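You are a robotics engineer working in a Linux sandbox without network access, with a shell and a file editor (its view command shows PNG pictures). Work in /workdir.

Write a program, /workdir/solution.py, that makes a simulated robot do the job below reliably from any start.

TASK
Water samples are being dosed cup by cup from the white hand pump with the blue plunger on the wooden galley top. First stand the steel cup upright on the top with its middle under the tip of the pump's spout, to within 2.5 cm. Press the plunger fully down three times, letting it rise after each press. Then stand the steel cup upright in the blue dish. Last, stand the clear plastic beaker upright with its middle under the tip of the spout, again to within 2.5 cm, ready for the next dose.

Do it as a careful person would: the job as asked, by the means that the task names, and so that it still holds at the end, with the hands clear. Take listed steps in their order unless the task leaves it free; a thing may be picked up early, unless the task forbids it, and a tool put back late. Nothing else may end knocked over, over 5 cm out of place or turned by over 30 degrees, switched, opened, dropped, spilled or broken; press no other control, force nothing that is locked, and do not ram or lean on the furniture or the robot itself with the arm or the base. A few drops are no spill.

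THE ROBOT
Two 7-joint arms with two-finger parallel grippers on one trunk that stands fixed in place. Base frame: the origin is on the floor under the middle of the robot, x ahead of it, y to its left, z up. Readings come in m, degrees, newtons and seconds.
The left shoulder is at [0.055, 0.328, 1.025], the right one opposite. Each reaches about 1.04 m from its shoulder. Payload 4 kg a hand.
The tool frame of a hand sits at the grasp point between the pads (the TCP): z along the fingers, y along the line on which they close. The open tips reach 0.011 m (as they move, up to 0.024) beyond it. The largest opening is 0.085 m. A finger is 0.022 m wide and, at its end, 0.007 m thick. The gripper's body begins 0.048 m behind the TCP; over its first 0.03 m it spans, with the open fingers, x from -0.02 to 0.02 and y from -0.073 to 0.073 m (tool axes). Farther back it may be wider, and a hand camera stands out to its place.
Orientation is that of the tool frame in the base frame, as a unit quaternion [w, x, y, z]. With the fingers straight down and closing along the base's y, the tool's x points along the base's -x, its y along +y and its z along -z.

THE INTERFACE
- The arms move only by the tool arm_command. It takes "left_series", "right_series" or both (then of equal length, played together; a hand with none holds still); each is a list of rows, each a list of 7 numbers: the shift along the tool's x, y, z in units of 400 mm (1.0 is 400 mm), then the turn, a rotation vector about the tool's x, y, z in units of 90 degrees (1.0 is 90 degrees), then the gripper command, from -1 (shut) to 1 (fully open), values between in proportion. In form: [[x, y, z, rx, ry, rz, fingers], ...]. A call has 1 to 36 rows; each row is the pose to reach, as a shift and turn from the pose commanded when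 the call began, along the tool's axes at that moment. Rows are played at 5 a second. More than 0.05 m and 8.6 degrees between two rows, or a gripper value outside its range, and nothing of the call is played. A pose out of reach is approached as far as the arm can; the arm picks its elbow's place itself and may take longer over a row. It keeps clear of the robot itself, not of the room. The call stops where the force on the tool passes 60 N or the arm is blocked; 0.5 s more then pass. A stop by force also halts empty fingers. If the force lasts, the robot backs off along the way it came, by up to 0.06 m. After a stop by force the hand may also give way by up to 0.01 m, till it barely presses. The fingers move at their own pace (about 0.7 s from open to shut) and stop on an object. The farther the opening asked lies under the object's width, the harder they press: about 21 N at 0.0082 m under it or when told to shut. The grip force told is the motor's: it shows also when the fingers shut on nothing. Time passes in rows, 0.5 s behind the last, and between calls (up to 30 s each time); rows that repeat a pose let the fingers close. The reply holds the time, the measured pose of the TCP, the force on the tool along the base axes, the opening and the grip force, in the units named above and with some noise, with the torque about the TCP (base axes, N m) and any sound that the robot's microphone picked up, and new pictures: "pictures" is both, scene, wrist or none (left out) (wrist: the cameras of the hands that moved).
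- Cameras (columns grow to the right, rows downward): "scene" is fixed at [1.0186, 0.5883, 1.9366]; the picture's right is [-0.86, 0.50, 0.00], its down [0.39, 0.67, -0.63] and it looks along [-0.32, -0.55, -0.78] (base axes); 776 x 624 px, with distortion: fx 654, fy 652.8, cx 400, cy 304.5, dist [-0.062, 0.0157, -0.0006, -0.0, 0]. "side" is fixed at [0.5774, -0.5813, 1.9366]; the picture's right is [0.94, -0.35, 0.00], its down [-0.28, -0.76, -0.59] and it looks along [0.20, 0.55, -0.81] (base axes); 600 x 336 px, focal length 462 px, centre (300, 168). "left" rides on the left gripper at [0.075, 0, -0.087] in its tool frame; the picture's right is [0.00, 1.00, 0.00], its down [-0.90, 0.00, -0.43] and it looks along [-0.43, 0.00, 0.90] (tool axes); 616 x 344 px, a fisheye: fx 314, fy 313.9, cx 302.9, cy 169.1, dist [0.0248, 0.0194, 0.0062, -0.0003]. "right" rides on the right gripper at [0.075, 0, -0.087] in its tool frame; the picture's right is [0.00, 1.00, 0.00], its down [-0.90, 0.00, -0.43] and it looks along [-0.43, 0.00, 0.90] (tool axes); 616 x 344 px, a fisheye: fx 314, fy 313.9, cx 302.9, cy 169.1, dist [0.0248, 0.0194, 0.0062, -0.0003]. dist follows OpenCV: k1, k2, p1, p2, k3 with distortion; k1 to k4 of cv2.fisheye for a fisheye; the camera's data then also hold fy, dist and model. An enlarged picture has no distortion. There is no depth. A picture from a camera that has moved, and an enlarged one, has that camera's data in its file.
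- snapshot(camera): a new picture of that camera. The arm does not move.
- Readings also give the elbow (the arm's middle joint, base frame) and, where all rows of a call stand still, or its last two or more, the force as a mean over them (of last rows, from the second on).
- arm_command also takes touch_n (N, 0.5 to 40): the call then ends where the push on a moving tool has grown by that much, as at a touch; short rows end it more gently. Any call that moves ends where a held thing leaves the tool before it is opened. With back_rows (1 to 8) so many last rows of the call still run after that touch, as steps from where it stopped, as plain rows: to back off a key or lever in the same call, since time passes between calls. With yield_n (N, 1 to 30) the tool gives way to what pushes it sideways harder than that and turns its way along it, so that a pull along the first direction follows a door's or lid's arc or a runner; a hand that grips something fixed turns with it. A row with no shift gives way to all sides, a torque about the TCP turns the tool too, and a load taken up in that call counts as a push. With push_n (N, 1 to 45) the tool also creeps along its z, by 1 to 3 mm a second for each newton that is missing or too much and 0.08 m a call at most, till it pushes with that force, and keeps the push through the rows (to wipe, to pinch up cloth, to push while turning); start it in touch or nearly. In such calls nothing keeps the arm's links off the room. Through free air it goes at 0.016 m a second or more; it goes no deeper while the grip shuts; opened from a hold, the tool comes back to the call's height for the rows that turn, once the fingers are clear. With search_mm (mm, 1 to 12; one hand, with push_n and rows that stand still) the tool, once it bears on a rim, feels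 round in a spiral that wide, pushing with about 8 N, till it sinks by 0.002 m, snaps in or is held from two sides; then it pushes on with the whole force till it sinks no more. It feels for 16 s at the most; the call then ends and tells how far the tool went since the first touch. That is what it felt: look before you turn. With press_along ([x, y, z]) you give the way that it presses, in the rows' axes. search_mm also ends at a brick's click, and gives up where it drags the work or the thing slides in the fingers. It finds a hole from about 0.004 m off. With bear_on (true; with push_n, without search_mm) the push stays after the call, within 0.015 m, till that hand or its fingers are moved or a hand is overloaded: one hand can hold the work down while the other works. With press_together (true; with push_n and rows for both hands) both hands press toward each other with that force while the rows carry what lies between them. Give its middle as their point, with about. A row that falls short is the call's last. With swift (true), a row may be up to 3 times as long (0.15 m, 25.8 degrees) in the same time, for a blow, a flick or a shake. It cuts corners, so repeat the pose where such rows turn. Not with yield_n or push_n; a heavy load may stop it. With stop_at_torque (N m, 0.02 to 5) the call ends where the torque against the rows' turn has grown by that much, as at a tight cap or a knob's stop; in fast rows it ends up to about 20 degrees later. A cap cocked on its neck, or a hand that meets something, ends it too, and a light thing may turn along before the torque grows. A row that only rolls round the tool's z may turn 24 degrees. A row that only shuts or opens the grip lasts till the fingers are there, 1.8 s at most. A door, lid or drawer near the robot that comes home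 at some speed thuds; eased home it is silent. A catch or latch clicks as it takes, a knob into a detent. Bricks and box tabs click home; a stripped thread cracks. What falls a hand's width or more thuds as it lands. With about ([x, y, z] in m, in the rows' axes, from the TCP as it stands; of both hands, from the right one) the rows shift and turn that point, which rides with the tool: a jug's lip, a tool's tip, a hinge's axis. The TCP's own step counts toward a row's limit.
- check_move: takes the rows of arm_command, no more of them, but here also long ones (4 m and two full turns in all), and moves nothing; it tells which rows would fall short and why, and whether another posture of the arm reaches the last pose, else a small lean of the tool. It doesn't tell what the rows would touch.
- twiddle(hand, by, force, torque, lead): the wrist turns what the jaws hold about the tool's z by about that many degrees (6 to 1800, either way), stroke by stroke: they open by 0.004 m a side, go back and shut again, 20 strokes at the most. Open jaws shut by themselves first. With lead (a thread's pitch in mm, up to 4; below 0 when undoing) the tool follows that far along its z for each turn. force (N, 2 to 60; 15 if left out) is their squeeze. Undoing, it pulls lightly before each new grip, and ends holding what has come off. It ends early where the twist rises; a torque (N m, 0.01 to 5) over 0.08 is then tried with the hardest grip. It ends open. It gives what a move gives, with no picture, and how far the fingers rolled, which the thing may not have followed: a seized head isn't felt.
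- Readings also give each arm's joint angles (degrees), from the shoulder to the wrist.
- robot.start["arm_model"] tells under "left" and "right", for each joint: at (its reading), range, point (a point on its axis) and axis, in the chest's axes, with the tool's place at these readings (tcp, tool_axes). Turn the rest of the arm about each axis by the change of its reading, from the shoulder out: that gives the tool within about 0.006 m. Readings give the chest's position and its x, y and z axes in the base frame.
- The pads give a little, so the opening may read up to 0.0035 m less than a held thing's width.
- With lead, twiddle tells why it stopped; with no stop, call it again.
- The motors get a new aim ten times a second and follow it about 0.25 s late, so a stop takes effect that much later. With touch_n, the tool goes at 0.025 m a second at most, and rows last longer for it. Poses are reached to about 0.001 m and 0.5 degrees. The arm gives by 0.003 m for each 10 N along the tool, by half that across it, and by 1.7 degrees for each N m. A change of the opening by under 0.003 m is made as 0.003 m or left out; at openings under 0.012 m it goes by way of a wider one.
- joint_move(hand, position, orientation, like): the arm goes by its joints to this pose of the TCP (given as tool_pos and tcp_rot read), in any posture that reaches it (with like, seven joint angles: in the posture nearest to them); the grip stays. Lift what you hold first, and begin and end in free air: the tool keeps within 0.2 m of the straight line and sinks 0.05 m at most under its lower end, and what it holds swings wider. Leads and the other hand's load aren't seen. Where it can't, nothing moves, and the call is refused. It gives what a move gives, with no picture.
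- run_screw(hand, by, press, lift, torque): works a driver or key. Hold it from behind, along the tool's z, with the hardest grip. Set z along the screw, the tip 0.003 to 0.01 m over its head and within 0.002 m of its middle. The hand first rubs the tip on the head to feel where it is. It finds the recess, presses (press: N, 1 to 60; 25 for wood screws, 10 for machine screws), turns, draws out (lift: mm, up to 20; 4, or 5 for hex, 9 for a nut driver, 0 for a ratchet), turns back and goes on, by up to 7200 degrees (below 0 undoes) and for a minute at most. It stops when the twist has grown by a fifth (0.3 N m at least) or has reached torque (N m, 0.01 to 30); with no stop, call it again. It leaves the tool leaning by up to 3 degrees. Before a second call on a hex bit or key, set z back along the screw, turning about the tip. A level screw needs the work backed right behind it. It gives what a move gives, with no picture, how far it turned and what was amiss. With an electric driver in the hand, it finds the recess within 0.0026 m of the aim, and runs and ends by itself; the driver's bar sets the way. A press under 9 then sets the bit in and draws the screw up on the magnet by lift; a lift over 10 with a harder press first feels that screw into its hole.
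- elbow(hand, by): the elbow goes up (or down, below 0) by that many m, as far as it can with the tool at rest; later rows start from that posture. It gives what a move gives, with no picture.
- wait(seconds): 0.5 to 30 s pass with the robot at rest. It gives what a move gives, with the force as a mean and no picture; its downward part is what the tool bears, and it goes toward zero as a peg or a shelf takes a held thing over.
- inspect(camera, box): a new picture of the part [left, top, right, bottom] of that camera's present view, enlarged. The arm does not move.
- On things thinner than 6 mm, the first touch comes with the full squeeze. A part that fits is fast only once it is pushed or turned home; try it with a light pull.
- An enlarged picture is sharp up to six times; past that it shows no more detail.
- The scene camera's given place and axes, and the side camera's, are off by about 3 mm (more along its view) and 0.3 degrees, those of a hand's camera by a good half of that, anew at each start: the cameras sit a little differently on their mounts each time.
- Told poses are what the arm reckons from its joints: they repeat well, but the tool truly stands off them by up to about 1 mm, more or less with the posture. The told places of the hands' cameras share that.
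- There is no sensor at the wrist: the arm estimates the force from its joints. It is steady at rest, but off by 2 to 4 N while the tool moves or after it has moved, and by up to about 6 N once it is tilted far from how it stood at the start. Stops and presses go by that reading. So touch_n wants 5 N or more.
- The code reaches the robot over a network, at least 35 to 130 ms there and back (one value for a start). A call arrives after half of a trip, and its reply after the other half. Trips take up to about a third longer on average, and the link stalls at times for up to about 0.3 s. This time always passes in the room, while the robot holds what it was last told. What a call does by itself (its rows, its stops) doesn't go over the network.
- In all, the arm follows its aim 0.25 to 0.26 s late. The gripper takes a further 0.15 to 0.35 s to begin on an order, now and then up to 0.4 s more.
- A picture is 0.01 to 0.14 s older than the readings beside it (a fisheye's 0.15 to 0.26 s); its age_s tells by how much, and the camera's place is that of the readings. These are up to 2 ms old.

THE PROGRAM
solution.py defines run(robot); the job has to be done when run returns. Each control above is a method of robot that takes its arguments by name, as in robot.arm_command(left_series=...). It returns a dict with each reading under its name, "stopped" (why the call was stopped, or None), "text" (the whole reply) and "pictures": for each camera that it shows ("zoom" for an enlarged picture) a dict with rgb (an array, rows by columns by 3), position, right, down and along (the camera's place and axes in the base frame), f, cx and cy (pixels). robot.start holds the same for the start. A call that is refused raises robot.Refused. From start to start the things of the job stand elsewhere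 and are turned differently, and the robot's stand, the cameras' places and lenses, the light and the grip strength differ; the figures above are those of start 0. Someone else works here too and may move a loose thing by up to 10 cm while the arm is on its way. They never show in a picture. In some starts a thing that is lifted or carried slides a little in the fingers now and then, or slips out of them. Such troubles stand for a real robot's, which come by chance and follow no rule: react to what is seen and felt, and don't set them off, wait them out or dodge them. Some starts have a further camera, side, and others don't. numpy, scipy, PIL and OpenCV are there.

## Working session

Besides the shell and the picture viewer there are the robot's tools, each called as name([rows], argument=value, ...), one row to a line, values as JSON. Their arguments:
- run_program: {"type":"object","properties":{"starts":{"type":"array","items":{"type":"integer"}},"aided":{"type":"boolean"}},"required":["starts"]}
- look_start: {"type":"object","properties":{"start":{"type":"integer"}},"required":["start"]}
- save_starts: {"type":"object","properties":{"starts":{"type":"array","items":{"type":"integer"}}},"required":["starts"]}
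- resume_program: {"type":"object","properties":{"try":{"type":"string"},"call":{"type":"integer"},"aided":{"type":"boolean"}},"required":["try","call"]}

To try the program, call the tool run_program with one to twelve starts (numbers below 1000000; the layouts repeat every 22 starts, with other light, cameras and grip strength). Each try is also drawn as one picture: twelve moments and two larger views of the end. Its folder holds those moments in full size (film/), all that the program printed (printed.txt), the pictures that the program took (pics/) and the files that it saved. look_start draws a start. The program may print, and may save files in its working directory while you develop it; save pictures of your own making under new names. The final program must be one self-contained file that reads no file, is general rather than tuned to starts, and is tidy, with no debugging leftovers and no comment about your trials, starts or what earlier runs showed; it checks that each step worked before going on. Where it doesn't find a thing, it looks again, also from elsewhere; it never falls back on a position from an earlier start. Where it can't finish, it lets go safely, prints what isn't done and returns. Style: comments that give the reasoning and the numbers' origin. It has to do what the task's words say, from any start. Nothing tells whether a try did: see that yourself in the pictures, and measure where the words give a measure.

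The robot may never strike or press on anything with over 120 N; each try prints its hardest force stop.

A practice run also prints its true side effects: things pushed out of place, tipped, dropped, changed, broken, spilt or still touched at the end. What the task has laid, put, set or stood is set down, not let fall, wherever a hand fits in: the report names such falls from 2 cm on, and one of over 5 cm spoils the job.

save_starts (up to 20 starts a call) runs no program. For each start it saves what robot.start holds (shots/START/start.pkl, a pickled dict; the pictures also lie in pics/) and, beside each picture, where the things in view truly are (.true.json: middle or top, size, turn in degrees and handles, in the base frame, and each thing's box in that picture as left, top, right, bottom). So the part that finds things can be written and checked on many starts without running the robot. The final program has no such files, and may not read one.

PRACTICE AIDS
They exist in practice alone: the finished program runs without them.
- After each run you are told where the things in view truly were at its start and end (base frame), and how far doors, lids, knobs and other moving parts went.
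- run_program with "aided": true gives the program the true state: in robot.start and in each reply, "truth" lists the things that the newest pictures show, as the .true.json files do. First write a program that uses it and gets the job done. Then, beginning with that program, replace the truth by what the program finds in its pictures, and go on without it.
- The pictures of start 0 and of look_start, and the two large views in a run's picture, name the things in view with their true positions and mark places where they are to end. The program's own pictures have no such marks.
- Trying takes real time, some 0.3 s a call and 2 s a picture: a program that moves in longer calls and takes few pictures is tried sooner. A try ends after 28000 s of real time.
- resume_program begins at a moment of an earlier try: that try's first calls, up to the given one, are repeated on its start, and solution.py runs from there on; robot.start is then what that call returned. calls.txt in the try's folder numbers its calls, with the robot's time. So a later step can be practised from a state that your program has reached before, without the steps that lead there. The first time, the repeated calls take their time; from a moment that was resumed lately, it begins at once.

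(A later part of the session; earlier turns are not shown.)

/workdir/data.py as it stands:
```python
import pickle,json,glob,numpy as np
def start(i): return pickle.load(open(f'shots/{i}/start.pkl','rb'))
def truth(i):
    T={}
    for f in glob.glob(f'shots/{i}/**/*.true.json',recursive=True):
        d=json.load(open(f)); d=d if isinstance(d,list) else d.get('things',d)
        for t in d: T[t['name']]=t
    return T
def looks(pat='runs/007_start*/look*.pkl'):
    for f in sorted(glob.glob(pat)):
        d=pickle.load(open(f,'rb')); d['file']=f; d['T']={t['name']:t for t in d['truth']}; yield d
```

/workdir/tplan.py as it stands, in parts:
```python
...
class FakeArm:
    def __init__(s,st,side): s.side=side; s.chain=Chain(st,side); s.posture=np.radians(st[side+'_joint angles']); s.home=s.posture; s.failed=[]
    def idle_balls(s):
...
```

```bash
cd /workdir; sed -i 's/s.home=s.posture$/s.home=s.posture; s.failed=[]/' tplan.py; (OMP_NUM_THREADS=1 python tplan.py 0 1 2 3 4 5 6 7 8 9 10 > /tmp/p1.txt 2>&1 &) ; OMP_NUM_THREADS=1 python tplan.py 11 12 13 14 15 16 17 18 19 20 21 > /tmp/p2.txt 2>&1; sleep 20; cat /tmp/p1.txt /tmp/p2.txt | cut -c1-150
```

```text
start 0
   steel cup right dip 30 head 16->6 lifts [0.012, 0.012, 0.012, 0.0] len 0.34 cost 2.05 q [ 72.  45.  79.  79. -72.  35.  33.] 1.2s
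   press right dip 30 head 5 q [ 41.  22.  50.  95. -68.  20.  58.] 0.1s
   steel cup right dip 30 head -4->52 lifts [0.012, 0.012, 0.012, 0.053, 0.053, 0.004] len 0.61 cost 5.63 q [ 66.  37.  85.  96. -73.  29.  43.] 1.6s
   clear beaker right dip 30 head 55->6 lifts [0.012, 0.012, 0.012, 0.0] len 0.39 cost 1.86 q [ 58.   7.  53. 110. -76.  47.  96.] 1.4s
start 1
   steel cup right dip 30 head -73->-86 lifts [0.012, 0.012, 0.012, 0.0] len 0.23 cost 1.50 q [ -32.   13.  -59.  107.   69.   90. -117.] 0.9s
   press right dip 30 head -54 q [ 26. -28.  52. 125.  84.  37. -77.] 0.1s
   steel cup right dip 30 head -76->-10 lifts [0.012, 0.012, 0.053, 0.053, 0.004] len 0.64 cost 5.58 q [-38.  -4. -13. 118.  70.  45. -95.] 1.2s
   clear beaker right dip 30 head -101->-76 lifts [0.012, 0.012, 0.012, 0.0] len 0.19 cost 1.52 q [ -59.   -0.  -66.  115.   56.   92. -120.] 0.6s
start 2
   steel cup left dip 30 head -12->5 lifts [0.012, 0.012, 0.012, 0.0] len 0.18 cost 1.26 q [ 63.  42. 131. 124. -90.  89.  93.] 0.7s
   press left dip 30 head 9 q [ 52.  28.  90. 105. -87.  37.  72.] 0.1s
   steel cup left dip 30 head 5->11 lifts [0.012, 0.012, 0.012, 0.053, 0.053, 0.004] len 0.38 cost 5.03 q [ 55.  28.  88. 105. -87.  36.  71.] 1.2s
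   clear beaker left dip 30 head 9->5 lifts [0.012, 0.012, 0.012, 0.0] len 0.22 cost 0.95 q [ 30.  31.  91. 104. -94.  58.  85.] 0.6s
start 3
   steel cup right dip 30 head 44->2 lifts [0.012, 0.012, 0.012, 0.0] len 0.32 cost 1.85 q [ 56.  -2.  59. 116. -70.  42.  94.] 1.3s
   press right dip 30 head 2 q [ 38.  21.  50.  95. -68.  20.  58.] 0.1s
   steel cup right dip 30 head -8->49 lifts [0.012, 0.012, 0.012, 0.053, 0.053, 0.004] len 0.58 cost 5.38 q [ 63.  37.  86.  96. -74.  29.  43.] 1.7s
   clear beaker right dip 30 head 11->2 lifts [0.012, 0.012, 0.012, 0.0] len 0.31 cost 1.32 q [ 69.  44.  80.  81. -72.  34.  34.] 0.7s
start 4
   steel cup right dip 30 head 13->2 lifts [0.012, 0.012, 0.012, 0.0] len 0.36 cost 1.60 q [ 64.  50.  79.  69. -72.  38.  27.] 0.8s
   press right dip 30 head 2 q [ 38.  21.  50.  95. -68.  20.  58.] 0.1s
   steel cup right dip 30 head -8->37 lifts [0.012, 0.012, 0.053, 0.053, 0.053, 0.004] len 0.57 cost 5.18 q [ 63.  37.  86.  96. -74.  29.  43.] 1.6s
   clear beaker right dip 30 head 0->-18 lifts [0.012, 0.012, 0.012, 0.0] len 0.30 cost 1.49 q [  25.   -4.  -26.  118. -111.  -44.   85.] 1.7s
start 5
   detour (Vessel(name='clear beaker', foot=0.03, rim=0.04, height=0.075), Goal(kind='galley top', spot=array([ 0.63, -0.28]))) 1.6s
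      right dip 30 head -18->-15 lifts [0.012, 0.012, 0.012, 0.0] len 0.12 cost 1.00 q [   3.    9.  -26.  106. -105.  -43.   86.]
   steel cup right dip 30 head 19->-8 lifts [0.012, 0.012, 0.012, 0.0] len 0.36 cost 1.61 q [  18.   13.  -26.  101. -106.  -25.  100.] 3.5s
   press right dip 30 head 2 q [ 38.  21.  50.  95. -68.  20.  58.] 0.1s
   steel cup right dip 30 head -8->19 lifts [0.012, 0.012, 0.012, 0.053, 0.053, 0.004] len 0.31 cost 4.71 q [ 63.  37.  86.  96. -74.  29.  43.] 1.2s
   clear beaker right dip 30 head -15->-18 lifts [0.012, 0.012, 0.012, 0.0] len 0.23 cost 1.32 q [  11.   -7.  -25.  120. -112.  -44.   85.] 1.4s
start 6
   detour (Vessel(name='clear beaker', foot=0.03, rim=0.04, height=0.075), Goal(kind='galley top', spot=array([ 0.63, -0.28]))) 2.5s
      right dip 30 head -19->-15 lifts [0.012, 0.012, 0.012, 0.0] len 0.12 cost 1.18 q [   2.    9.  -26.  106. -105.  -43.   86.]
   steel cup right dip 30 head 11->-8 lifts [0.012, 0.012, 0.012, 0.0] len 0.30 cost 1.44 q [   8.   -1.  -27.  115. -110.  -22.   99.] 4.7s
   press right dip 30 head 2 q [ 38.  21.  50.  95. -68.  20.  59.] 0.1s
   steel cup right dip 30 head -8->25 lifts [0.012, 0.012, 0.012, 0.053, 0.053, 0.004] len 0.45 cost 4.93 q [ 63.  37.  86.  96. -74.  29.  43.] 1.3s
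   clear beaker right dip 30 head -15->-18 lifts [0.012, 0.012, 0.012, 0.0] len 0.23 cost 1.31 q [  11.   -7.  -25.  120. -112.  -44.   85.] 1.4s
start 7
   steel cup right dip 30 head 14->-8 lifts [0.012, 0.012, 0.012, 0.0] len 0.30 cost 1.78 q [  14.   15.  -26.   98. -107.  -26.  101.] 1.1s
   press right dip 30 head 2 q [ 38.  21.  50.  95. -68.  20.  58.] 0.1s
   steel cup right dip 30 head 2->52 lifts [0.012, 0.012, 0.012, 0.053, 0.053, 0.004] len 0.61 cost 5.79 q [ 40.  19.  51.  98. -68.  18.  60.] 1.7s
   clear beaker right dip 30 head 10->2 lifts [0.012, 0.012, 0.012, 0.0] len 0.30 cost 1.19 q [ 66.  45.  79.  79. -72.  35.  33.] 0.7s
start 8
   steel cup right dip 30 head 11->-18 lifts [0.012, 0.012, 0.012, 0.0] len 0.46 cost 2.01 q [  34.    0.  -26.  115. -108.  -43.   85.] 2.1s
   press right dip 30 head 2 q [ 38.  21.  50.  95. -68.  20.  58.] 0.1s
   steel cup right dip 30 head 2->57 lifts [0.012, 0.012, 0.012, 0.053, 0.053, 0.004] len 0.68 cost 5.82 q [ 40.  19.  51.  98. -68.  18.  59.] 1.8s
   clear beaker right dip 30 head 5->-8 lifts [0.012, 0.012, 0.012, 0.0] len 0.18 cost 1.03 q [   4.   12.  -26.  102. -106.  -25.  100.] 1.0s
start 9
   steel cup left dip 42 head -8->-15 lifts [0.012, 0.012, 0.012, 0.0] len 0.40 cost 2.71 q [-30. -23.  18. 120. -38.  58.  71.] 0.9s
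   press left dip 30 head 9 q [ 52.  28.  90. 105. -87.  37.  72.] 0.1s
   steel cup left dip 30 head -25->44 lifts [0.012, 0.012, 0.053, 0.053, 0.004] len 0.61 cost 5.75 q [ 12.  38.  76.  87. -97.  87.  95.] 1.3s
   clear beaker left dip 30 head -10->5 lifts [0.012, 0.012, 0.012, 0.0] len 0.16 cost 0.91 q [ 61.  41. 129. 123. -91.  87.  93.] 0.7s
start 10
   steel cup left dip 30 head 58->15 lifts [0.012, 0.012, 0.012, 0.0] len 0.37 cost 1.63 q [ -29.   -3.  -47.  116.   64.   66. -105.] 1.0s
   press left dip 30 head 9 q [-63.  26. -76. 102.  86.  30. -71.] 0.1s
   steel cup left dip 30 head 5->53 lifts [0.012, 0.012, 0.012, 0.053, 0.053, 0.004] len 0.56 cost 5.53 q [-59.  32. -83. 102. -90. -37. 109.] 1.2s
   clear beaker left dip 30 head 15->5 lifts [0.012, 0.012, 0.012, 0.0] len 0.25 cost 1.57 q [ -40.   33. -120.  122.   86.   98. -109.] 0.7s
start 11
   steel cup right dip 30 head -8->-28 lifts [0.012, 0.012, 0.053, 0.053, 0.012, 0.012, 0.012, 0.0] len 0.43 cost 4.65 q [ 34.  26. -51.  91. -99. -87
   press right dip 30 head 2 q [ 38.  21.  50.  95. -68.  20.  58.] 0.1s
   steel cup right dip 30 head -8->35 lifts [0.012, 0.012, 0.012, 0.053, 0.053, 0.004] len 0.34 cost 4.87 q [ 63.  37.  86.  96. -74.  29.  43.] 1.2s
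   clear beaker right dip 30 head 2->-18 lifts [0.012, 0.012, 0.012, 0.0] len 0.33 cost 1.84 q [ 18.  -8. -33. 120.  66.  43. -93.] 1.3s
start 12
   steel cup right dip 30 head -46->-76 lifts [0.012, 0.012, 0.012, 0.0] len 0.39 cost 2.19 q [  32.    0.  -27.  114.   57.   90. -119.] 1.1s
   press right dip 30 head -56 q [-60. -10. -30. 121.  61.  22. -77.] 0.1s
   steel cup right dip 30 head -66->2 lifts [0.012, 0.012, 0.012, 0.053, 0.053, 0.004] len 0.63 cost 5.41 q [-36.  -5. -21. 119.  69.  45. -95.] 2.8s
   clear beaker right dip 30 head -24->-56 lifts [0.012, 0.012, 0.012, 0.0] len 0.36 cost 1.59 q [-20.   0. -20. 114.  70.  22. -81.] 1.1s
start 13
   steel cup right dip 30 head 29->-18 lifts [0.012, 0.012, 0.012, 0.0] len 0.44 cost 2.55 q [ -4.  24. -47.  92.  68.  20. -57.] 1.5s
   press right dip 30 head 2 q [  37.   21.   49.   95.  113.  -20. -123.] 0.1s
   steel cup right dip 30 head -18->40 lifts [0.012, 0.012, 0.012, 0.053, 0.053, 0.004] len 0.60 cost 6.12 q [ -3.  24. -34.  87.  79.  48. -87.] 1.9s
   clear beaker right dip 30 head 28->2 lifts [0.012, 0.012, 0.012, 0.0] len 0.24 cost 1.24 q [  63.   -3.   58.  116.  113.  -20. -101.] 0.9s
start 14
   steel cup right dip 42 head -12->-8 lifts [0.012, 0.012, 0.012, 0.0] len 0.48 cost 4.39 q [  53.    5.    5.   99. -131.  -59.   99.] 1.0s
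   press right dip 30 head 2 q [ 38.  21.  50.  95. -68.  20.  58.] 0.1s
   detour (Vessel(name='clear beaker', foot=0.03, rim=0.04, height=0.075), Goal(kind='galley top', spot=array([ 0.63, -0.28]))) 2.1s
      right dip 30 head -16->-15 lifts [0.012, 0.012, 0.012, 0.0] len 0.10 cost 0.86 q [   5.    7.  -26.  108. -106.  -43.   86.]
   steel cup right dip 30 head -18->36 lifts [0.012, 0.012, 0.012, 0.053, 0.053, 0.004] len 0.54 cost 5.23 q [   3.   23.  -25.   88. -104.  -44.   94
   clear beaker right dip 30 head -15->-18 lifts [0.012, 0.012, 0.012, 0.0] len 0.23 cost 1.25 q [  11.   -7.  -25.  120. -112.  -44.   85.] 1.4s
start 15
   steel cup right dip 30 head -26->-28 lifts [0.012, 0.012, 0.012, 0.0] len 0.21 cost 1.54 q [  20.   23.  -44.   92.   77.   84. -108.] 1.0s
   press right dip 30 head 2 q [  37.   21.   49.   95.  113.  -20. -123.] 0.1s
   steel cup right dip 30 head -8->22 lifts [0.012, 0.012, 0.012, 0.053, 0.053, 0.004] len 0.54 cost 5.23 q [ -1.  17. -17.  94.  68.  24. -74.] 1.8s
   clear beaker right dip 30 head -26->-18 lifts [0.012, 0.012, 0.012, 0.0] len 0.27 cost 1.43 q [  32.   -2.  -19.  116.   66.   67. -106.] 1.0s
start 16
   steel cup right dip 30 head 22->-18 lifts [0.012, 0.012, 0.012, 0.0] len 0.58 cost 2.30 q [ 24.  45. -38.  54.  70.  41. -53.] 2.5s
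   press right dip 30 head 2 q [  37.   21.   49.   95.  113.  -19. -122.] 0.1s
   steel cup right dip 30 head -8->31 lifts [0.012, 0.012, 0.012, 0.053, 0.053, 0.004] len 0.64 cost 5.53 q [ -1.  18. -17.  94.  68.  24. -74.] 2.3s
   clear beaker right dip 30 head 3->-8 lifts [0.012, 0.012, 0.012, 0.0] len 0.15 cost 1.18 q [  9.  21. -17.  90.  66.  25. -71.] 0.9s
start 17
   steel cup right dip 42 head 45->2 lifts [0.012, 0.012, 0.012, 0.0] len 0.42 cost 2.63 q [ 55.   7.  58. 100. -53.  51.  72.] 1.9s
   press right dip 30 head 2 q [ 38.  21.  50.  95. -68.  20.  58.] 0.1s
   steel cup right dip 42 head 12->12 lifts [0.012, 0.012, 0.012, 0.053, 0.053, 0.004] len 0.43 cost 6.86 q [  4.  19.  15.  81. -33.  38.  39.] 1.0s
   clear beaker right dip 30 head -11->-8 lifts [0.012, 0.012, 0.012, 0.0] len 0.16 cost 1.10 q [  10.    5.  -26.  110. -106.  -43.   85.] 0.9s
start 18
   steel cup right dip 30 head 7->-8 lifts [0.012, 0.012, 0.012, 0.0] len 0.20 cost 1.49 q [   7.   20.  -26.   92. -108.  -27.  105.] 1.0s
   press right dip 30 head 2 q [ 38.  21.  50.  95. -68.  20.  58.] 0.1s
   steel cup right dip 30 head -8->36 lifts [0.012, 0.012, 0.012, 0.053, 0.053, 0.004] len 0.47 cost 4.76 q [ 63.  37.  87.  96. -74.  29.  43.] 1.4s
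   clear beaker right dip 30 head -27->-18 lifts [0.012, 0.012, 0.012, 0.0] len 0.27 cost 1.47 q [  16.   -2.  -33.  116. -115.  -67.   74.] 1.0s
start 19
   steel cup right dip 30 head 47->2 lifts [0.012, 0.012, 0.012, 0.0] len 0.38 cost 1.55 q [ 67.  14.  78. 109. -82.  57.  98.] 1.6s
   press right dip 30 head 2 q [ 38.  21.  50.  95. -68.  20.  59.] 0.1s
   steel cup right dip 30 head -8->24 lifts [0.012, 0.012, 0.012, 0.053, 0.053, 0.012, 0.012, 0.053, 0.053, 0.004] len 0.64 cost 6.89 q [  -7.   19.  
   clear beaker right dip 30 head 12->-8 lifts [0.012, 0.012, 0.012, 0.0] len 0.27 cost 1.18 q [  12.   16.  -26.   97. -107.  -26.  102.] 1.0s
start 20
   steel cup right dip 30 head 30->2 lifts [0.012, 0.012, 0.012, 0.0] len 0.29 cost 1.93 q [ 56.  -3.  49. 117. -67.  20.  80.] 1.9s
   press right dip 30 head 2 q [ 38.  21.  50.  95. -68.  20.  58.] 0.1s
   steel cup right dip 20 head -8->21 lifts [0.012, 0.012, 0.012, 0.115, 0.115, 0.053, 0.053, 0.012, 0.012, 0.053, 0.053, 0.004] len 0.66 cost 8.81 q 
   clear beaker right dip 30 head -6->-8 lifts [0.012, 0.012, 0.012, 0.0] len 0.17 cost 0.91 q [  15.   19.  -25.   94. -104.  -44.   91.] 0.9s
start 21
   steel cup right dip 30 head -51->-28 lifts [0.012, 0.012, 0.012, 0.0] len 0.24 cost 1.95 q [  65.   33.   28.   71. -135.  -84.   81.] 0.7s
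   press right dip 30 head 2 q [ 38.  21.  50.  95. -68.  20.  58.] 0.1s
   steel cup right dip 30 head -18->30 lifts [0.012, 0.012, 0.012, 0.053, 0.053, 0.004] len 0.53 cost 5.05 q [   3.   23.  -25.   88. -104.  -44.   94
   clear beaker right dip 30 head -21->-18 lifts [0.012, 0.012, 0.012, 0.0] len 0.20 cost 1.04 q [   3.   -3.  -26.  117. -110.  -44.   85.] 1.2s
```

```bash
cd /workdir; ls runs | tail -12; grep -v " play " runs/013_start111/log.txt | cut -c1-220 | head -90
```

```text
009_start4
010_start7
011_start4
011_start5
012_start4
012_start5
013_start110
013_start111
013_start112
013_start113
013_start116
013_start117
   0.0 survey {'galley top': array([ 0.5639, -0.5423,  0.7907]), 'pump': array([ 0.4673, -0.893 ,  2.3615]), 'blue dish': array([ 0.6205, -0.2408,  2.0139]), 'steel cup': array([ 0.4941, -0.6156,  0.    ]), 'clear beaker
== begin right [0.4563 -0.4892 1.1600 h-73 d30.0] [0.4774 -0.5598 0.9865 h-73 d30.0] [0.4935 -0.6137 0.9540 h-73 d30.0] carry [0.4935 -0.6137 0.9660 h-73 d30.0] [0.4448 -0.7172 0.9660 h-80 d30.0] [0.3961 -0.8206 0.9660 h
  14.9 swing r [0.4564 -0.4893 1.1598 h-73 d30.1] miss 0.0 F [ 0.8  0.  -0.2] w 0.0853 g 0 q [ -27   12  -52  106   68   88 -115]  
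  15.7 look #1 pump 0.469,-0.887 sc0.73 | dish 0.623,-0.235 sc0.83 |  cup 0.496,-0.610 sc0.99 | aker 0.259,-0.684 ri1.00
  15.7 aim_at [0.4957 -0.6081 0.9540 h-73 d30.0]
  18.3 look #2 pump 0.469,-0.887 - | dish 0.623,-0.235 - |  cup 0.493,-0.613 ri0.71 | aker 0.259,-0.684 ri0.88
  18.3 aim_at [0.4922 -0.6113 0.9540 h-73 d30.0]
  20.6 look #3 pump 0.469,-0.887 - | dish 0.623,-0.235 - |  cup 0.493,-0.613 ri0.72 | aker 0.259,-0.684 ri0.53
  20.6 aim_at [0.4921 -0.6111 0.9540 h-73 d30.0]
  27.2 note_grip [-0.0013  0.0006  0.0028]
  27.2 delivery [0.4925 -0.6110 0.9660 h-74 d30.0] [0.4451 -0.7130 0.9660 h-74 d30.0] [0.3978 -0.8150 0.9660 h-75 d30.0] [0.3978 -0.8150 0.9540 h-75 d30.0]
  30.2 look #4 pump 0.468,-0.888 sc0.73 | dish 0.621,-0.236 sc0.83 |  cup 0.470,-0.664 held | aker 0.259,-0.684 sc1.00
  34.3 look #5 pump 0.467,-0.889 sc0.74 | dish 0.621,-0.236 sc0.83 |  cup 0.446,-0.715 held | aker 0.259,-0.684 sc0.56
  38.6 look #6 pump 0.468,-0.889 sc0.73 | dish 0.621,-0.236 sc0.83 |  cup 0.422,-0.766 held | aker 0.259,-0.684 -
  42.7 look #7 pump 0.468,-0.889 sc0.53 | dish 0.621,-0.236 sc0.83 |  cup 0.398,-0.817 held | aker 0.259,-0.684 si0.44
  46.7 lower early 0.6
  50.4 look #8 pump 0.468,-0.889 - | dish 0.621,-0.236 - |  cup 0.399,-0.819 ri0.62 | aker 0.259,-0.684 -
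  54.0 look #9 pump 0.469,-0.895 ri0.76 | dish 0.621,-0.236 sc0.83 |  cup 0.399,-0.819 sc0.91 | aker 0.259,-0.684 sc1.00
== begin right [0.3425 -0.7209 1.1600 h-54 d30.0] [0.4596 -0.8830 1.1315 h-54 d30.0] [0.4596 -0.8830 1.0865 h-54 d30.0] carry cost 0.00 q [ 27. -27.  53. 125.  84.  37. -77.]
  62.0 swing r [0.3425 -0.7206 1.1599 h-54 d29.8] miss 0.0 F [2.2 1.7 0.7] w 0.0853 g 0 q [ 28 -28  54 125  85  38 -77]  
  62.9 look #10 pump 0.466,-0.892 ri0.78 | dish 0.621,-0.236 sc0.83 |  cup 0.399,-0.819 ri0.65 | aker 0.259,-0.684 sc1.00
  68.8 look #11 pump 0.466,-0.892 sc0.69 | dish 0.619,-0.237 sc0.83 |  cup 0.399,-0.819 sc0.93 | aker 0.259,-0.684 sc1.00
  80.3 look #12 pump 0.466,-0.892 ri0.78 | dish 0.619,-0.237 sc0.83 |  cup 0.399,-0.819 ri0.65 | aker 0.259,-0.684 sc1.00
  86.7 look #13 pump 0.466,-0.892 sc0.69 | dish 0.619,-0.238 sc0.83 |  cup 0.399,-0.819 sc0.92 | aker 0.259,-0.684 sc1.00
  97.7 look #14 pump 0.466,-0.892 ri0.77 | dish 0.619,-0.238 sc0.83 |  cup 0.399,-0.819 ri0.62 | aker 0.259,-0.684 sc1.00
 104.5 look #15 pump 0.466,-0.892 sc0.69 | dish 0.620,-0.239 sc0.83 |  cup 0.399,-0.819 sc0.92 | aker 0.259,-0.684 sc1.00
 116.8 look #16 pump 0.466,-0.892 ri0.74 | dish 0.619,-0.239 sc0.83 |  cup 0.399,-0.816 ri0.68 | aker 0.259,-0.684 sc1.00
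== begin right [0.3649 -0.6885 1.1600 h-75 d30.0] [0.3839 -0.7597 0.9865 h-75 d30.0] [0.3983 -0.8141 0.9540 h-75 d30.0] carry [0.3983 -0.8141 0.9660 h-75 d30.0] [0.6407 -0.3464 0.9660 h-20 d30.0] [0.6407 -0.3464 1.0070 h
 123.0 swing r [0.3654 -0.6882 1.1595 h-75 d29.9] miss 0.0 F [1.2 0.8 0. ] w 0.0853 g 0 q [-40  -4 -16 118  70  45 -96]  
 123.8 look #17 pump 0.466,-0.892 ri0.68 | dish 0.620,-0.239 sc0.83 |  cup 0.399,-0.818 sc0.91 | aker 0.259,-0.684 sc0.94
 123.8 aim_at [0.3990 -0.8156 0.9540 h-75 d30.0]
 126.8 look #18 pump 0.466,-0.892 ri0.51 | dish 0.620,-0.239 - |  cup 0.399,-0.818 - | aker 0.259,-0.684 -
 126.8 aim_at RAISES Upset("the steel cup isn't to be seen from here")
>>> Planning anew: the steel cup isn't to be seen from here.
 129.9 look #19 pump 0.466,-0.892 ri0.74 | dish 0.620,-0.239 sc0.83 |  cup 0.400,-0.817 sc0.93 | aker 0.259,-0.684 ri0.64
== begin right [0.4114 -0.6860 1.1600 h-95 d30.0] [0.4048 -0.7594 0.9865 h-95 d30.0] [0.3998 -0.8155 0.9540 h-95 d30.0] carry [0.3998 -0.8155 0.9660 h-95 d30.0] [0.6411 -0.3462 0.9660 h-32 d30.0] [0.6411 -0.3462 1.0070 h
 134.2 swing r [0.4116 -0.6856 1.1605 h265 d29.9] miss 0.0 F [ 0.6 -1.2 -1.5] w 0.0853 g 0 q [ -22   13  -10   99   66   74 -107]  
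 135.1 look #20 pump 0.468,-0.894 ri0.71 | dish 0.620,-0.239 sc0.83 |  cup 0.400,-0.817 sc0.95 | aker 0.259,-0.684 si1.00
 135.1 aim_at [0.3998 -0.8153 0.9540 h-95 d30.0]
 137.8 look #21 pump 0.468,-0.894 ri0.47 | dish 0.620,-0.239 - |  cup 0.399,-0.817 ri0.60 | aker 0.259,-0.684 -
 137.8 aim_at [0.3989 -0.8151 0.9540 h-95 d30.0]
 140.2 look #22 pump 0.468,-0.894 - | dish 0.620,-0.239 - |  cup 0.398,-0.818 ri0.74 | aker 0.259,-0.684 -
 140.2 aim_at [0.3984 -0.8156 0.9540 h-95 d30.0]
 146.7 note_grip [-0.0014 -0.      0.0019]
 146.7 delivery [0.3988 -0.8152 0.9660 h265 d29.9] [0.6409 -0.3462 0.9660 h328 d29.9] [0.6409 -0.3462 1.0070 h328 d29.9] [0.6176 -0.2384 1.0070 h339 d29.9] [0.6176 -0.2384 0.9580 h-21 d29.9]
 150.8 look #23 pump 0.468,-0.894 sc0.73 | dish 0.620,-0.239 sc0.83 |  cup 0.440,-0.739 held | aker 0.259,-0.684 sc0.39
 155.6 look #24 pump 0.468,-0.894 sc0.73 | dish 0.619,-0.239 sc0.83 |  cup 0.481,-0.661 held | aker 0.259,-0.684 sc1.00
 160.8 look #25 pump 0.468,-0.894 sc0.73 | dish 0.620,-0.239 sc0.83 |  cup 0.520,-0.583 held | aker 0.259,-0.684 sc1.00
 165.5 look #26 pump 0.468,-0.894 sc0.73 | dish 0.620,-0.239 sc0.83 |  cup 0.561,-0.504 held | aker 0.259,-0.684 sc1.00
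 170.3 look #27 pump 0.468,-0.894 sc0.73 | dish 0.617,-0.223 si0.93 |  cup 0.603,-0.426 held | aker 0.259,-0.684 sc1.00
 172.0 delivery [0.6011 -0.4250 0.9660 h-42 d30.1] [0.6631 -0.3988 0.9660 h-39 d30.1] [0.6448 -0.3309 0.9660 h-31 d30.1] [0.6448 -0.3309 1.0070 h-31 d30.1] [0.6156 -0.2221 1.0070 h-19 d30.1] [0.6156 -0.2221 0.9580 h-19 d
 174.9 look #28 pump 0.468,-0.894 sc0.73 | dish 0.618,-0.223 si0.91 |  cup 0.665,-0.400 held | aker 0.259,-0.684 sc1.00
 179.2 look #29 pump 0.468,-0.894 sc0.73 | dish 0.618,-0.223 si0.65 |  cup 0.646,-0.332 held | aker 0.259,-0.684 sc1.00
 183.4 look #30 pump 0.468,-0.894 sc0.73 | dish 0.618,-0.223 si0.80 |  cup 0.646,-0.332 held | aker 0.259,-0.684 sc1.00
 187.9 look #31 pump 0.468,-0.894 sc0.73 | dish 0.618,-0.223 sc0.60 |  cup 0.632,-0.277 held | aker 0.259,-0.684 sc1.00
 191.9 look #32 pump 0.468,-0.894 sc0.73 | dish 0.618,-0.223 sc0.69 |  cup 0.617,-0.223 held | aker 0.259,-0.684 sc1.00
 198.2 lower early 0.5
 201.8 look #33 pump 0.468,-0.894 - | dish 0.617,-0.236 ri0.46 |  cup 0.617,-0.223 ri0.84 | aker 0.259,-0.684 -
 205.2 look #34 pump 0.468,-0.894 sc0.73 | dish 0.617,-0.222 si0.95 |  cup 0.617,-0.223 ri0.72 | aker 0.259,-0.684 sc1.00
== begin right [0.2832 -0.5541 1.1600 h-101 d30.0] [0.2695 -0.6266 0.9865 h-101 d30.0] [0.2591 -0.6819 0.9540 h-101 d30.0] carry [0.2591 -0.6819 0.9660 h-101 d30.0] [0.3276 -0.7516 0.9660 h-88 d30.0] [0.3961 -0.8212 0.96
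 211.1 swing r [0.2827 -0.5535 1.1597 h259 d30.2] miss 0.0 F [ 0.7  0.1 -2.1] w 0.0853 g 0 q [  -4   -1  -12  116   55   92 -120]  
 212.7 look #35 pump 0.472,-0.898 ri0.83 | dish 0.618,-0.222 si0.94 |  cup 0.617,-0.223 sc0.90 | aker 0.258,-0.683 ri1.00
 212.7 aim_at [0.2580 -0.6811 0.9540 h-101 d30.0]
 215.3 look #36 pump 0.472,-0.898 ri0.48 | dish 0.618,-0.222 - |  cup 0.617,-0.223 - | aker 0.257,-0.684 ri0.99
 215.3 aim_at [0.2574 -0.6817 0.9540 h-101 d30.0]
 217.6 look #37 pump 0.472,-0.898 ri0.37 | dish 0.618,-0.222 - |  cup 0.617,-0.223 - | aker 0.257,-0.683 ri0.98
 217.6 aim_at [0.2578 -0.6813 0.9540 h-101 d30.0]
 224.6 note_grip [-0.0011  0.0007  0.0017]
 224.6 delivery [0.2586 -0.6819 0.9660 h259 d30.0] [0.3299 -0.7539 0.9660 h267 d30.0] [0.4011 -0.8259 0.9660 h274 d30.0] [0.4011 -0.8259 0.9540 h-86 d30.0]
 227.3 look #38 pump 0.472,-0.898 sc0.73 | dish 0.618,-0.223 si0.94 |  cup 0.617,-0.223 sc0.89 | aker 0.293,-0.720 held
 231.1 look #39 pump 0.472,-0.898 sc0.73 | dish 0.618,-0.222 si0.94 |  cup 0.617,-0.223 sc0.90 | aker 0.330,-0.756 held
 234.8 look #40 pump 0.472,-0.898 sc0.65 | dish 0.618,-0.222 si0.94 |  cup 0.617,-0.223 sc0.89 | aker 0.366,-0.791 held
 238.6 look #41 pump 0.472,-0.898 sc0.48 | dish 0.618,-0.222 si0.94 |  cup 0.617,-0.223 sc0.89 | aker 0.401,-0.828 held
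 242.5 lower early 0.1
 246.2 look #42 pump 0.472,-0.898 - | dish 0.618,-0.222 - |  cup 0.617,-0.223 - | aker 0.401,-0.828 ri0.74
 249.8 look #43 pump 0.468,-0.895 ri0.75 | dish 0.618,-0.223 si0.94 |  cup 0.617,-0.223 sc0.89 | aker 0.401,-0.828 ri0.69
>>> Done: the dosed cup stands in the dish and the beaker under the spout.
>>> robot time 249.8 looks 43
```

```bash
cd /workdir; grep -v " play " runs/013_start117/log.txt | cut -c1-220 | head -90; ls runs/013_start117 | head -80
```

```text
   0.0 survey {'galley top': array([0.7743, 0.0183, 1.568 ]), 'pump': array([ 0.9602, -0.301 ,  3.1388]), 'blue dish': array([0.6971, 0.2398, 2.7517]), 'steel cup': array([ 0.7676, -0.0128,  0.    ]), 'clear beaker': arr
== begin right [0.6396 -0.0450 1.1600 h14 d30.0] [0.7111 -0.0270 0.9865 h14 d30.0] [0.7657 -0.0133 0.9540 h14 d30.0] carry [0.7657 -0.0133 0.9660 h14 d30.0] [0.8120 -0.1569 0.9660 h3 d30.0] [0.8582 -0.3005 0.9660 h-8 d30
  19.4 swing r [0.6399 -0.0450 1.1599 h14 d30.1] miss 0.0 F [-1.   0.9 -1.2] w 0.0853 g 0 q [  13   15  -27   98 -107  -26  102]  
  20.1 look #1 pump 0.963,-0.297 sc0.74 | dish 0.700,0.243 sc1.00 |  cup 0.770,-0.009 ri0.89 | aker 0.898,-0.024 sc1.00
  20.1 aim_at [0.7683 -0.0096 0.9540 h14 d30.0]
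  23.1 look #2 pump 0.963,-0.297 - | dish 0.700,0.243 ri0.62 |  cup 0.770,-0.009 ri0.82 | aker 0.898,-0.024 ri0.64
  23.1 aim_at [0.7685 -0.0099 0.9540 h14 d30.0]
  25.3 look #3 pump 0.963,-0.297 - | dish 0.700,0.243 ri0.47 |  cup 0.770,-0.009 ri0.88 | aker 0.898,-0.024 ri0.75
  25.3 aim_at [0.7677 -0.0100 0.9540 h14 d30.0]
  31.7 note_grip [-0.0009  0.0006  0.0024]
  31.7 delivery [0.7675 -0.0104 0.9660 h14 d30.2] [0.8142 -0.1534 0.9660 h-2 d30.2] [0.8609 -0.2964 0.9660 h-18 d30.2] [0.8609 -0.2964 0.9540 h-18 d30.2]
  35.2 look #4 pump 0.963,-0.297 sc0.74 | dish 0.700,0.243 sc1.00 |  cup 0.792,-0.081 held | aker 0.899,-0.024 sc1.00
  39.2 look #5 pump 0.963,-0.297 sc0.74 | dish 0.700,0.243 sc1.00 |  cup 0.816,-0.154 held | aker 0.899,-0.024 sc1.00
  43.2 look #6 pump 0.963,-0.297 sc0.74 | dish 0.700,0.243 sc1.00 |  cup 0.839,-0.225 held | aker 0.899,-0.024 sc1.00
  47.1 look #7 pump 0.963,-0.297 sc0.60 | dish 0.700,0.243 sc1.00 |  cup 0.863,-0.297 held | aker 0.899,-0.024 sc1.00
  50.6 lower early -0.1
  54.2 look #8 pump 0.963,-0.297 - | dish 0.700,0.243 - |  cup 0.866,-0.297 ri0.76 | aker 0.899,-0.024 -
  57.6 look #9 pump 0.963,-0.297 sc0.75 | dish 0.700,0.243 sc1.00 |  cup 0.866,-0.297 ri0.73 | aker 0.899,-0.024 sc1.00
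== begin right [0.7476 -0.3049 1.1600 h2 d30.0] [0.9475 -0.2976 1.1315 h2 d30.0] [0.9475 -0.2976 1.0865 h2 d30.0] carry cost 0.00 q [ 38.  22.  50.  95. -68.  20.  58.]
  62.6 swing r [0.7472 -0.3049 1.1595 h2 d30.0] miss 0.0 F [0.4 0.8 0.4] w 0.0848 g 0 q [ 35  21  46  95 -66  19  57]  
  63.4 look #10 pump 0.964,-0.300 ri0.68 | dish 0.700,0.243 sc1.00 |  cup 0.866,-0.297 ri0.79 | aker 0.899,-0.024 sc1.00
  67.9 look #11 pump 0.964,-0.300 sc0.69 | dish 0.700,0.243 sc1.00 |  cup 0.866,-0.297 sc0.87 | aker 0.899,-0.024 sc1.00
  78.4 look #12 pump 0.964,-0.300 ri0.69 | dish 0.700,0.243 sc1.00 |  cup 0.866,-0.297 ri0.81 | aker 0.899,-0.024 sc1.00
  83.9 look #13 pump 0.964,-0.300 sc0.69 | dish 0.699,0.242 sc1.00 |  cup 0.866,-0.297 sc0.86 | aker 0.898,-0.025 sc1.00
  94.2 look #14 pump 0.963,-0.300 ri0.67 | dish 0.699,0.242 sc1.00 |  cup 0.866,-0.297 ri0.79 | aker 0.898,-0.025 sc1.00
  99.7 look #15 pump 0.963,-0.300 sc0.69 | dish 0.699,0.241 sc1.00 |  cup 0.866,-0.297 sc0.86 | aker 0.898,-0.026 sc1.00
 110.2 look #16 pump 0.964,-0.300 ri0.67 | dish 0.699,0.242 sc1.00 |  cup 0.866,-0.297 ri0.81 | aker 0.898,-0.026 sc1.00
== begin right [0.7354 -0.2798 1.1600 h-8 d30.0] [0.8084 -0.2896 0.9865 h-8 d30.0] [0.8642 -0.2972 0.9540 h-8 d30.0] carry [0.8642 -0.2972 0.9660 h-8 d30.0] [0.6770 0.1154 0.9660 h24 d30.0] [0.6770 0.1154 1.0070 h24 d30.
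 116.8 swing r [0.7353 -0.2797 1.1604 h-8 d29.7] miss 0.0 F [ 1.2  0.5 -2.7] w 0.0853 g 0 q [  -6   19  -25   93 -107  -27  103]  
 117.6 look #17 pump 0.964,-0.300 ri0.73 | dish 0.699,0.241 sc1.00 |  cup 0.865,-0.295 ri0.77 | aker 0.898,-0.026 sc1.00
 117.6 aim_at [0.8625 -0.2952 0.9540 h-8 d30.0]
 120.3 look #18 pump 0.964,-0.300 ri0.50 | dish 0.699,0.241 - |  cup 0.864,-0.296 ri0.71 | aker 0.898,-0.026 -
 120.3 aim_at [0.8623 -0.2957 0.9540 h-8 d30.0]
 122.5 look #19 pump 0.964,-0.300 ri0.42 | dish 0.699,0.241 - |  cup 0.864,-0.296 ri0.87 | aker 0.898,-0.026 -
 122.5 aim_at [0.8621 -0.2957 0.9540 h-8 d30.0]
 129.1 note_grip [-0.0011 -0.0004  0.0035]
 129.1 delivery [0.8625 -0.2946 0.9660 h-7 d29.9] [0.6770 0.1151 0.9660 h24 d29.9] [0.6770 0.1151 1.0070 h24 d29.9] [0.6646 0.1425 1.0070 h26 d29.9] [0.6971 0.2404 1.0070 h32 d29.9] [0.6971 0.2404 0.9580 h32 d29.9]
 133.5 look #20 pump 0.964,-0.300 sc0.73 | dish 0.699,0.241 sc1.00 |  cup 0.828,-0.213 held | aker 0.898,-0.026 sc1.00
 137.8 look #21 pump 0.964,-0.300 sc0.74 | dish 0.699,0.241 sc1.00 |  cup 0.790,-0.131 held | aker 0.898,-0.026 sc1.00
 142.2 look #22 pump 0.964,-0.300 sc0.74 | dish 0.699,0.241 sc1.00 |  cup 0.753,-0.048 held | aker 0.898,-0.026 sc1.00
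 146.5 look #23 pump 0.964,-0.300 sc0.74 | dish 0.699,0.241 sc1.00 |  cup 0.715,0.034 held | aker 0.898,-0.026 sc1.00
 150.9 look #24 pump 0.964,-0.300 sc0.74 | dish 0.699,0.242 sc0.96 |  cup 0.679,0.116 held | aker 0.898,-0.026 sc1.00
 154.1 look #25 pump 0.964,-0.300 sc0.74 | dish 0.699,0.241 sc1.00 |  cup 0.679,0.116 held | aker 0.898,-0.026 sc1.00
 158.3 look #26 pump 0.964,-0.300 sc0.74 | dish 0.699,0.241 sc0.75 |  cup 0.683,0.192 held | aker 0.898,-0.026 sc1.00
 162.2 look #27 pump 0.964,-0.300 sc0.74 | dish 0.699,0.241 sc0.64 |  cup 0.699,0.242 held | aker 0.898,-0.026 sc1.00
 168.3 lower early -0.4
 171.8 look #28 pump 0.964,-0.300 - | dish 0.699,0.241 ri0.51 |  cup 0.700,0.242 ri0.86 | aker 0.898,-0.026 -
 175.0 look #29 pump 0.964,-0.300 sc0.74 | dish 0.699,0.241 sc1.00 |  cup 0.700,0.242 ri0.77 | aker 0.898,-0.026 sc1.00
== begin right [0.7678 -0.0487 1.1600 h10 d30.0] [0.8404 -0.0359 0.9865 h10 d30.0] [0.8958 -0.0262 0.9540 h10 d30.0] carry [0.8958 -0.0262 0.9660 h10 d30.0] [0.8194 -0.1559 0.9660 h6 d30.0] [0.8620 -0.3003 0.9660 h2 d30.
 184.2 swing r [0.7673 -0.0485 1.1600 h10 d30.0] miss 0.0 F [ 0.4  1.4 -2.4] w 0.0853 g 0 q [ 66  44  76  79 -70  33  32]  
 185.1 look #30 pump 0.965,-0.305 ri0.85 | dish 0.699,0.241 sc1.00 |  cup 0.700,0.242 sc0.73 | aker 0.898,-0.026 sc1.00
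 185.1 aim_at [0.8960 -0.0263 0.9540 h10 d30.0]
 188.1 look #31 pump 0.965,-0.305 - | dish 0.699,0.241 - |  cup 0.700,0.242 - | aker 0.899,-0.025 ri0.73
 188.1 aim_at [0.8970 -0.0257 0.9540 h10 d30.0]
 190.3 look #32 pump 0.965,-0.305 - | dish 0.699,0.241 - |  cup 0.700,0.242 - | aker 0.832,0.009 ri0.48
 190.3 aim_at RAISES Moved()
 193.7 look #33 pump 0.965,-0.305 ri0.76 | dish 0.699,0.241 sc1.00 |  cup 0.700,0.242 ri0.94 | aker 0.898,-0.026 sc1.00
== begin right [0.7678 -0.0489 1.1600 h10 d30.0] [0.8404 -0.0362 0.9865 h10 d30.0] [0.8959 -0.0264 0.9540 h10 d30.0] carry [0.8959 -0.0264 0.9660 h10 d30.0] [0.8201 -0.1584 0.9660 h6 d30.0] [0.8634 -0.3043 0.9660 h2 d30.
 197.0 swing r [0.7677 -0.0488 1.1598 h10 d30.3] miss 0.0 F [ 0.5 -0.2 -1.8] w 0.0853 g 0 q [ 66  44  76  78 -69  34  31]  
 197.8 look #34 pump 0.966,-0.304 ri0.85 | dish 0.699,0.241 sc1.00 |  cup 0.700,0.242 sc0.74 | aker 0.898,-0.026 sc1.00
 197.8 aim_at [0.8964 -0.0262 0.9540 h10 d30.0]
 200.2 look #35 pump 0.966,-0.304 ri0.28 | dish 0.699,0.241 - |  cup 0.700,0.242 - | aker 0.826,-0.007 ri0.58
 200.2 aim_at RAISES Moved()
 202.9 look #36 pump 0.966,-0.304 sc0.75 | dish 0.700,0.241 sc1.00 |  cup 0.700,0.242 ri0.95 | aker 0.899,-0.026 sc1.00
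== begin right [0.7686 -0.0487 1.1600 h10 d30.0] [0.8412 -0.0360 0.9865 h10 d30.0] [0.8967 -0.0263 0.9540 h10 d30.0] carry [0.8967 -0.0263 0.9660 h10 d30.0] [0.8206 -0.1581 0.9660 h6 d30.0] [0.8637 -0.3041 0.9660 h2 d30.
 206.3 swing r [0.7683 -0.0492 1.1600 h10 d30.0] miss 0.0 F [-1.1 -0.2 -1.3] w 0.0853 g 0 q [ 66  44  76  78 -69  33  31]  
 207.0 look #37 pump 0.964,-0.303 ri0.85 | dish 0.700,0.241 sc1.00 |  cup 0.700,0.242 sc0.74 | aker 0.899,-0.026 sc1.00
 207.0 aim_at [0.8968 -0.0263 0.9540 h10 d30.0]
 209.5 look #38 pump 0.964,-0.303 ri0.28 | dish 0.700,0.241 - |  cup 0.700,0.242 - | aker 0.824,-0.004 ri0.51
 209.5 aim_at RAISES Moved()
 212.3 look #39 pump 0.964,-0.303 sc0.74 | dish 0.700,0.241 sc1.00 |  cup 0.700,0.242 ri0.95 | aker 0.899,-0.026 sc1.00
== begin right [0.7687 -0.0489 1.1600 h10 d30.0] [0.8413 -0.0362 0.9865 h10 d30.0] [0.8967 -0.0266 0.9540 h10 d30.0] carry [0.8967 -0.0266 0.9660 h10 d30.0] [0.8198 -0.1570 0.9660 h6 d30.0] [0.8620 -0.3025 0.9660 h2 d30.
 215.6 swing r [0.7690 -0.0490 1.1600 h10 d30.0] miss 0.0 F [-1.2  0.2 -1.7] w 0.0853 g 0 q [ 65  44  76  78 -69  33  31]  
 216.3 look #40 pump 0.965,-0.303 ri0.83 | dish 0.700,0.241 sc1.00 |  cup 0.700,0.242 sc0.73 | aker 0.899,-0.026 sc1.00
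 216.3 aim_at [0.8969 -0.0263 0.9540 h10 d30.0]
 218.7 look #41 pump 0.965,-0.303 ri0.30 | dish 0.700,0.241 - |  cup 0.700,0.242 - | aker 0.899,-0.026 -
 218.7 aim_at RAISES Upset("the clear beaker isn't to be seen from here")
>>> Planning anew: the clear beaker isn't to be seen from here.
 221.4 look #42 pump 0.965,-0.303 sc0.75 | dish 0.700,0.241 sc1.00 |  cup 0.700,0.242 ri0.96 | aker 0.899,-0.026 sc1.00
== begin right [0.7688 -0.0030 1.1600 h-10 d30.0] [0.8414 -0.0159 0.9865 h-10 d30.0] [0.8968 -0.0258 0.9540 h-10 d30.0] carry [0.8968 -0.0258 0.9660 h-10 d30.0] [0.8798 -0.1639 0.9660 h-19 d30.0] [0.8629 -0.3020 0.9660 h
 227.7 swing r [0.7685 -0.0033 1.1598 h-10 d29.9] miss 0.0 F [-1.1 -0.5 -1.6] w 0.0853 g 0 q [ 69  60  93  59 -48  49 -20]  
 228.4 look #43 pump 0.964,-0.304 ri0.84 | dish 0.700,0.242 sc1.00 |  cup 0.700,0.242 sc0.73 | aker 0.899,-0.026 ri0.90
 228.4 aim_at [0.8969 -0.0252 0.9540 h-10 d30.0]
 231.6 look #44 pump 0.964,-0.304 ri0.48 | dish 0.700,0.242 - |  cup 0.700,0.242 - | aker 0.898,-0.026 ri0.77
 231.6 aim_at [0.8964 -0.0254 0.9540 h-10 d30.0]
 233.8 look #45 pump 0.964,-0.304 - | dish 0.700,0.242 - |  cup 0.700,0.242 - | aker 0.899,-0.026 ri0.79
 233.8 aim_at [0.8967 -0.0255 0.9540 h-10 d30.0]
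 240.1 note_grip [0.0004 0.0005 0.0029]
 240.1 delivery [0.8962 -0.0258 0.9660 h-10 d30.3] [0.8794 -0.1642 0.9660 h-19 d30.3] [0.8626 -0.3027 0.9660 h-28 d30.3] [0.8626 -0.3027 0.9540 h-28 d30.3]
 243.5 look #46 pump 0.964,-0.304 sc0.74 | dish 0.700,0.242 sc1.00 |  cup 0.700,0.242 sc0.73 | aker 0.891,-0.095 held
calls.txt
film
film.png
log.txt
look001.pkl
look002.pkl
look003.pkl
look004.pkl
look005.pkl
look006.pkl
look007.pkl
look008.pkl
look009.pkl
look010.pkl
look011.pkl
look012.pkl
look013.pkl
look014.pkl
look015.pkl
look016.pkl
look017.pkl
look018.pkl
look019.pkl
look020.pkl
look021.pkl
look022.pkl
look023.pkl
look024.pkl
look025.pkl
look026.pkl
look027.pkl
look028.pkl
look029.pkl
look030.pkl
look031.pkl
look032.pkl
look033.pkl
look034.pkl
look035.pkl
look036.pkl
look037.pkl
look038.pkl
look039.pkl
look040.pkl
look041.pkl
look042.pkl
look043.pkl
look044.pkl
look045.pkl
look046.pkl
look047.pkl
look048.pkl
look049.pkl
look050.pkl
look051.pkl
pics
printed.txt
solution.py
```

```bash
cd /workdir; cat tsee.py; cat t_looks.py; python - <<'E'
import pickle,numpy as np,cv2
ims=[]
for r,n in [('013_start111',18),('013_start117',31),('013_start117',32),('013_start117',35),('013_start117',41),('013_start117',44)]:
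    d=pickle.load(open(f'runs/{r}/look{n:03d}.pkl','rb'))
    ims.append(d['pics'][d['side']]['rgb'])
im=np.vstack([np.hstack(ims[i:i+2]) for i in (0,2,4)])
cv2.imwrite('v/a.png',cv2.resize(im[...,::-1],None,fx=1.3,fy=1.3,interpolation=cv2.INTER_CUBIC))
E
```

```text
import sys,time
exec(''.join(open(f'src/{n}.py').read() for n in ('00_head','20_eyes','30_plan','40_arm')))
from data import start,truth,looks
np.set_printoptions(precision=3,suppress=True,linewidth=170)
NAMES={CUP:'steel cup',BEAKER:'mixing beaker',DISH:'weighing dish',PUMP:'galley pump plunger',TOP:'galley top'}
def true_places(T,T0=None):
    P={}
    top=T.get('galley top') or T0['galley top']
    P[TOP]=np.r_[top['top'][:2],np.radians(top['yaw'])]
    pp=T.get(NAMES[PUMP]) or T0[NAMES[PUMP]]; P[PUMP]=np.r_[pp['centre'][:2],P[TOP][2]-np.pi/2]
    if NAMES[DISH] in T: P[DISH]=np.r_[T[NAMES[DISH]]['centre'][:2],np.radians(T[NAMES[DISH]]['yaw'])]
    for v in (CUP,BEAKER):
        if NAMES[v] in T: c=T[NAMES[v]]['centre']; P[v]=np.r_[c[:2],round(c[2]-v.height/2-TOP_Z,3)]
    return P
def draw(pic,P,scale=2,col=(0,255,0),im=None):
    v=View('x',pic); im=cv2.resize(pic['rgb'],None,fx=scale,fy=scale,interpolation=cv2.INTER_CUBIC) if im is None else im
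    for t,p in P.items():
        for _,pts in outlines(t,p[None],v.eye,0):
            for u in v.project(pts[0]): cv2.circle(im,tuple(np.round((u+.5)*scale-.5).astype(int).tolist()),2,col,-1)
    return im
class FR:
    def __init__(s,st): s.start=st; s.pics={}
    def snapshot(s,camera): return {'pictures':{camera:s.pics[camera]}}
Arm_note=Arm.note
Arm.note=lambda s,r: Arm_note(s,r) if 'stopped' in r else None
def eyes_of(s):
    r=FR(s); arms=[Arm(r,k) for k in('right','left')]; return r,arms,Eyes(r,arms)
def errs(E,P):
    out=[]
    for t in (TOP,PUMP,DISH,CUP,BEAKER):
        if t not in E.places: out.append(f'{str(t)[-4:]} MISSING'); continue
        if t not in P: out.append(f'{str(t)[-4:]} ?'); continue
        d=apart(E.places[t],P[t])*1000; a=''
        if t in(TOP,PUMP,DISH):
            a=E.places[t][2]-P[t][2]; a=np.degrees(wrap(a) if t==PUMP else wrap(2*a)/2); a=f'/{a:+.1f}'
        out.append(f'{str(t)[-4:]} {d:4.1f}{a}({E.errors.get(t,0)*1000:.0f})'+('!!!' if d>25 else ''))
    return '  '.join(out)
exec(open('tsee.py').read())
BY={v:k for k,v in NAMES.items()}; BY.update({'steel cup':CUP,'clear beaker':BEAKER})
for i in map(int,sys.argv[1:]):
    s=start(i); T0=truth(i); s=dict(s); s['pictures']={k:v for k,v in s['pictures'].items() if k!='side'}
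    r,arms,E=eyes_of(s); E.survey(s['pictures']); T=dict(T0); A={a.side:a for a in arms}; was=None
    for d in looks(f'runs/007_start{i}/look*.pkl'):
        T.update(d['T']); P=true_places(T); a=A[d['side']]; a.pose,a.width,a.posture,a.stance=d['pose'],d['width'],d['posture'],d['stance']
        held=BY.get(d["held"]); r.pics=d["pics"]; E.latest.update(r.pics); t=time.time()
        if was and not held: E.expect(was,np.r_[held_pose(last)[:2],held_pose(last)[2]*0+DISH_FLOOR*within(held_pose(last),E.places[DISH],DISH_HALF)]) if a.width>0.083 else None
        extra=''
        if held and not was: E.note_grip(a,held); extra=f'in_hand {E.in_hand}'
        elif held: extra=f'slid {E.has_slid(a,held)} true {to_local(P[held],np.r_[held_pose(a.stance)[:2],a.stance[3]])} {P[held][2]-held_pose(a.stance)[2]:.3f} tilt {T[NAMES[held]].get("tilt")}'
        if a.width<0.01: extra=f'up {not E.plunger_is_down(a)} {T[NAMES[PUMP]].get("now")}'
        S=E.look(a,held,wide='scene' in d['pics'])
        if held: last=a.stance
        was=held
        o=[]
        for th in (PUMP,DISH,CUP,BEAKER):
            if th==held: o.append(f'{str(th)[-4:]} held      '); continue
            e=apart(E.places[th],P[th])*1000; f=S.get(th)
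            o.append(f'{str(th)[-4:]} {e:4.1f} '+(f'{f.view.name[:1]}{f.evidence:.2f}' if f else '  -  ')+('!!!' if e>12 else ''))
        print(i,d['file'][-7:-4],'z%.2f w%2.0f'%(a.stance[2],a.width*1000),' '.join(o),'%.1fs'%(time.time()-t),extra,flush=True)
    print('offsets',{k:np.round(np.median(v,0),4) for k,v in E.offsets.items() if v},{k:len(v) for k,v in E.offsets.items()})
```

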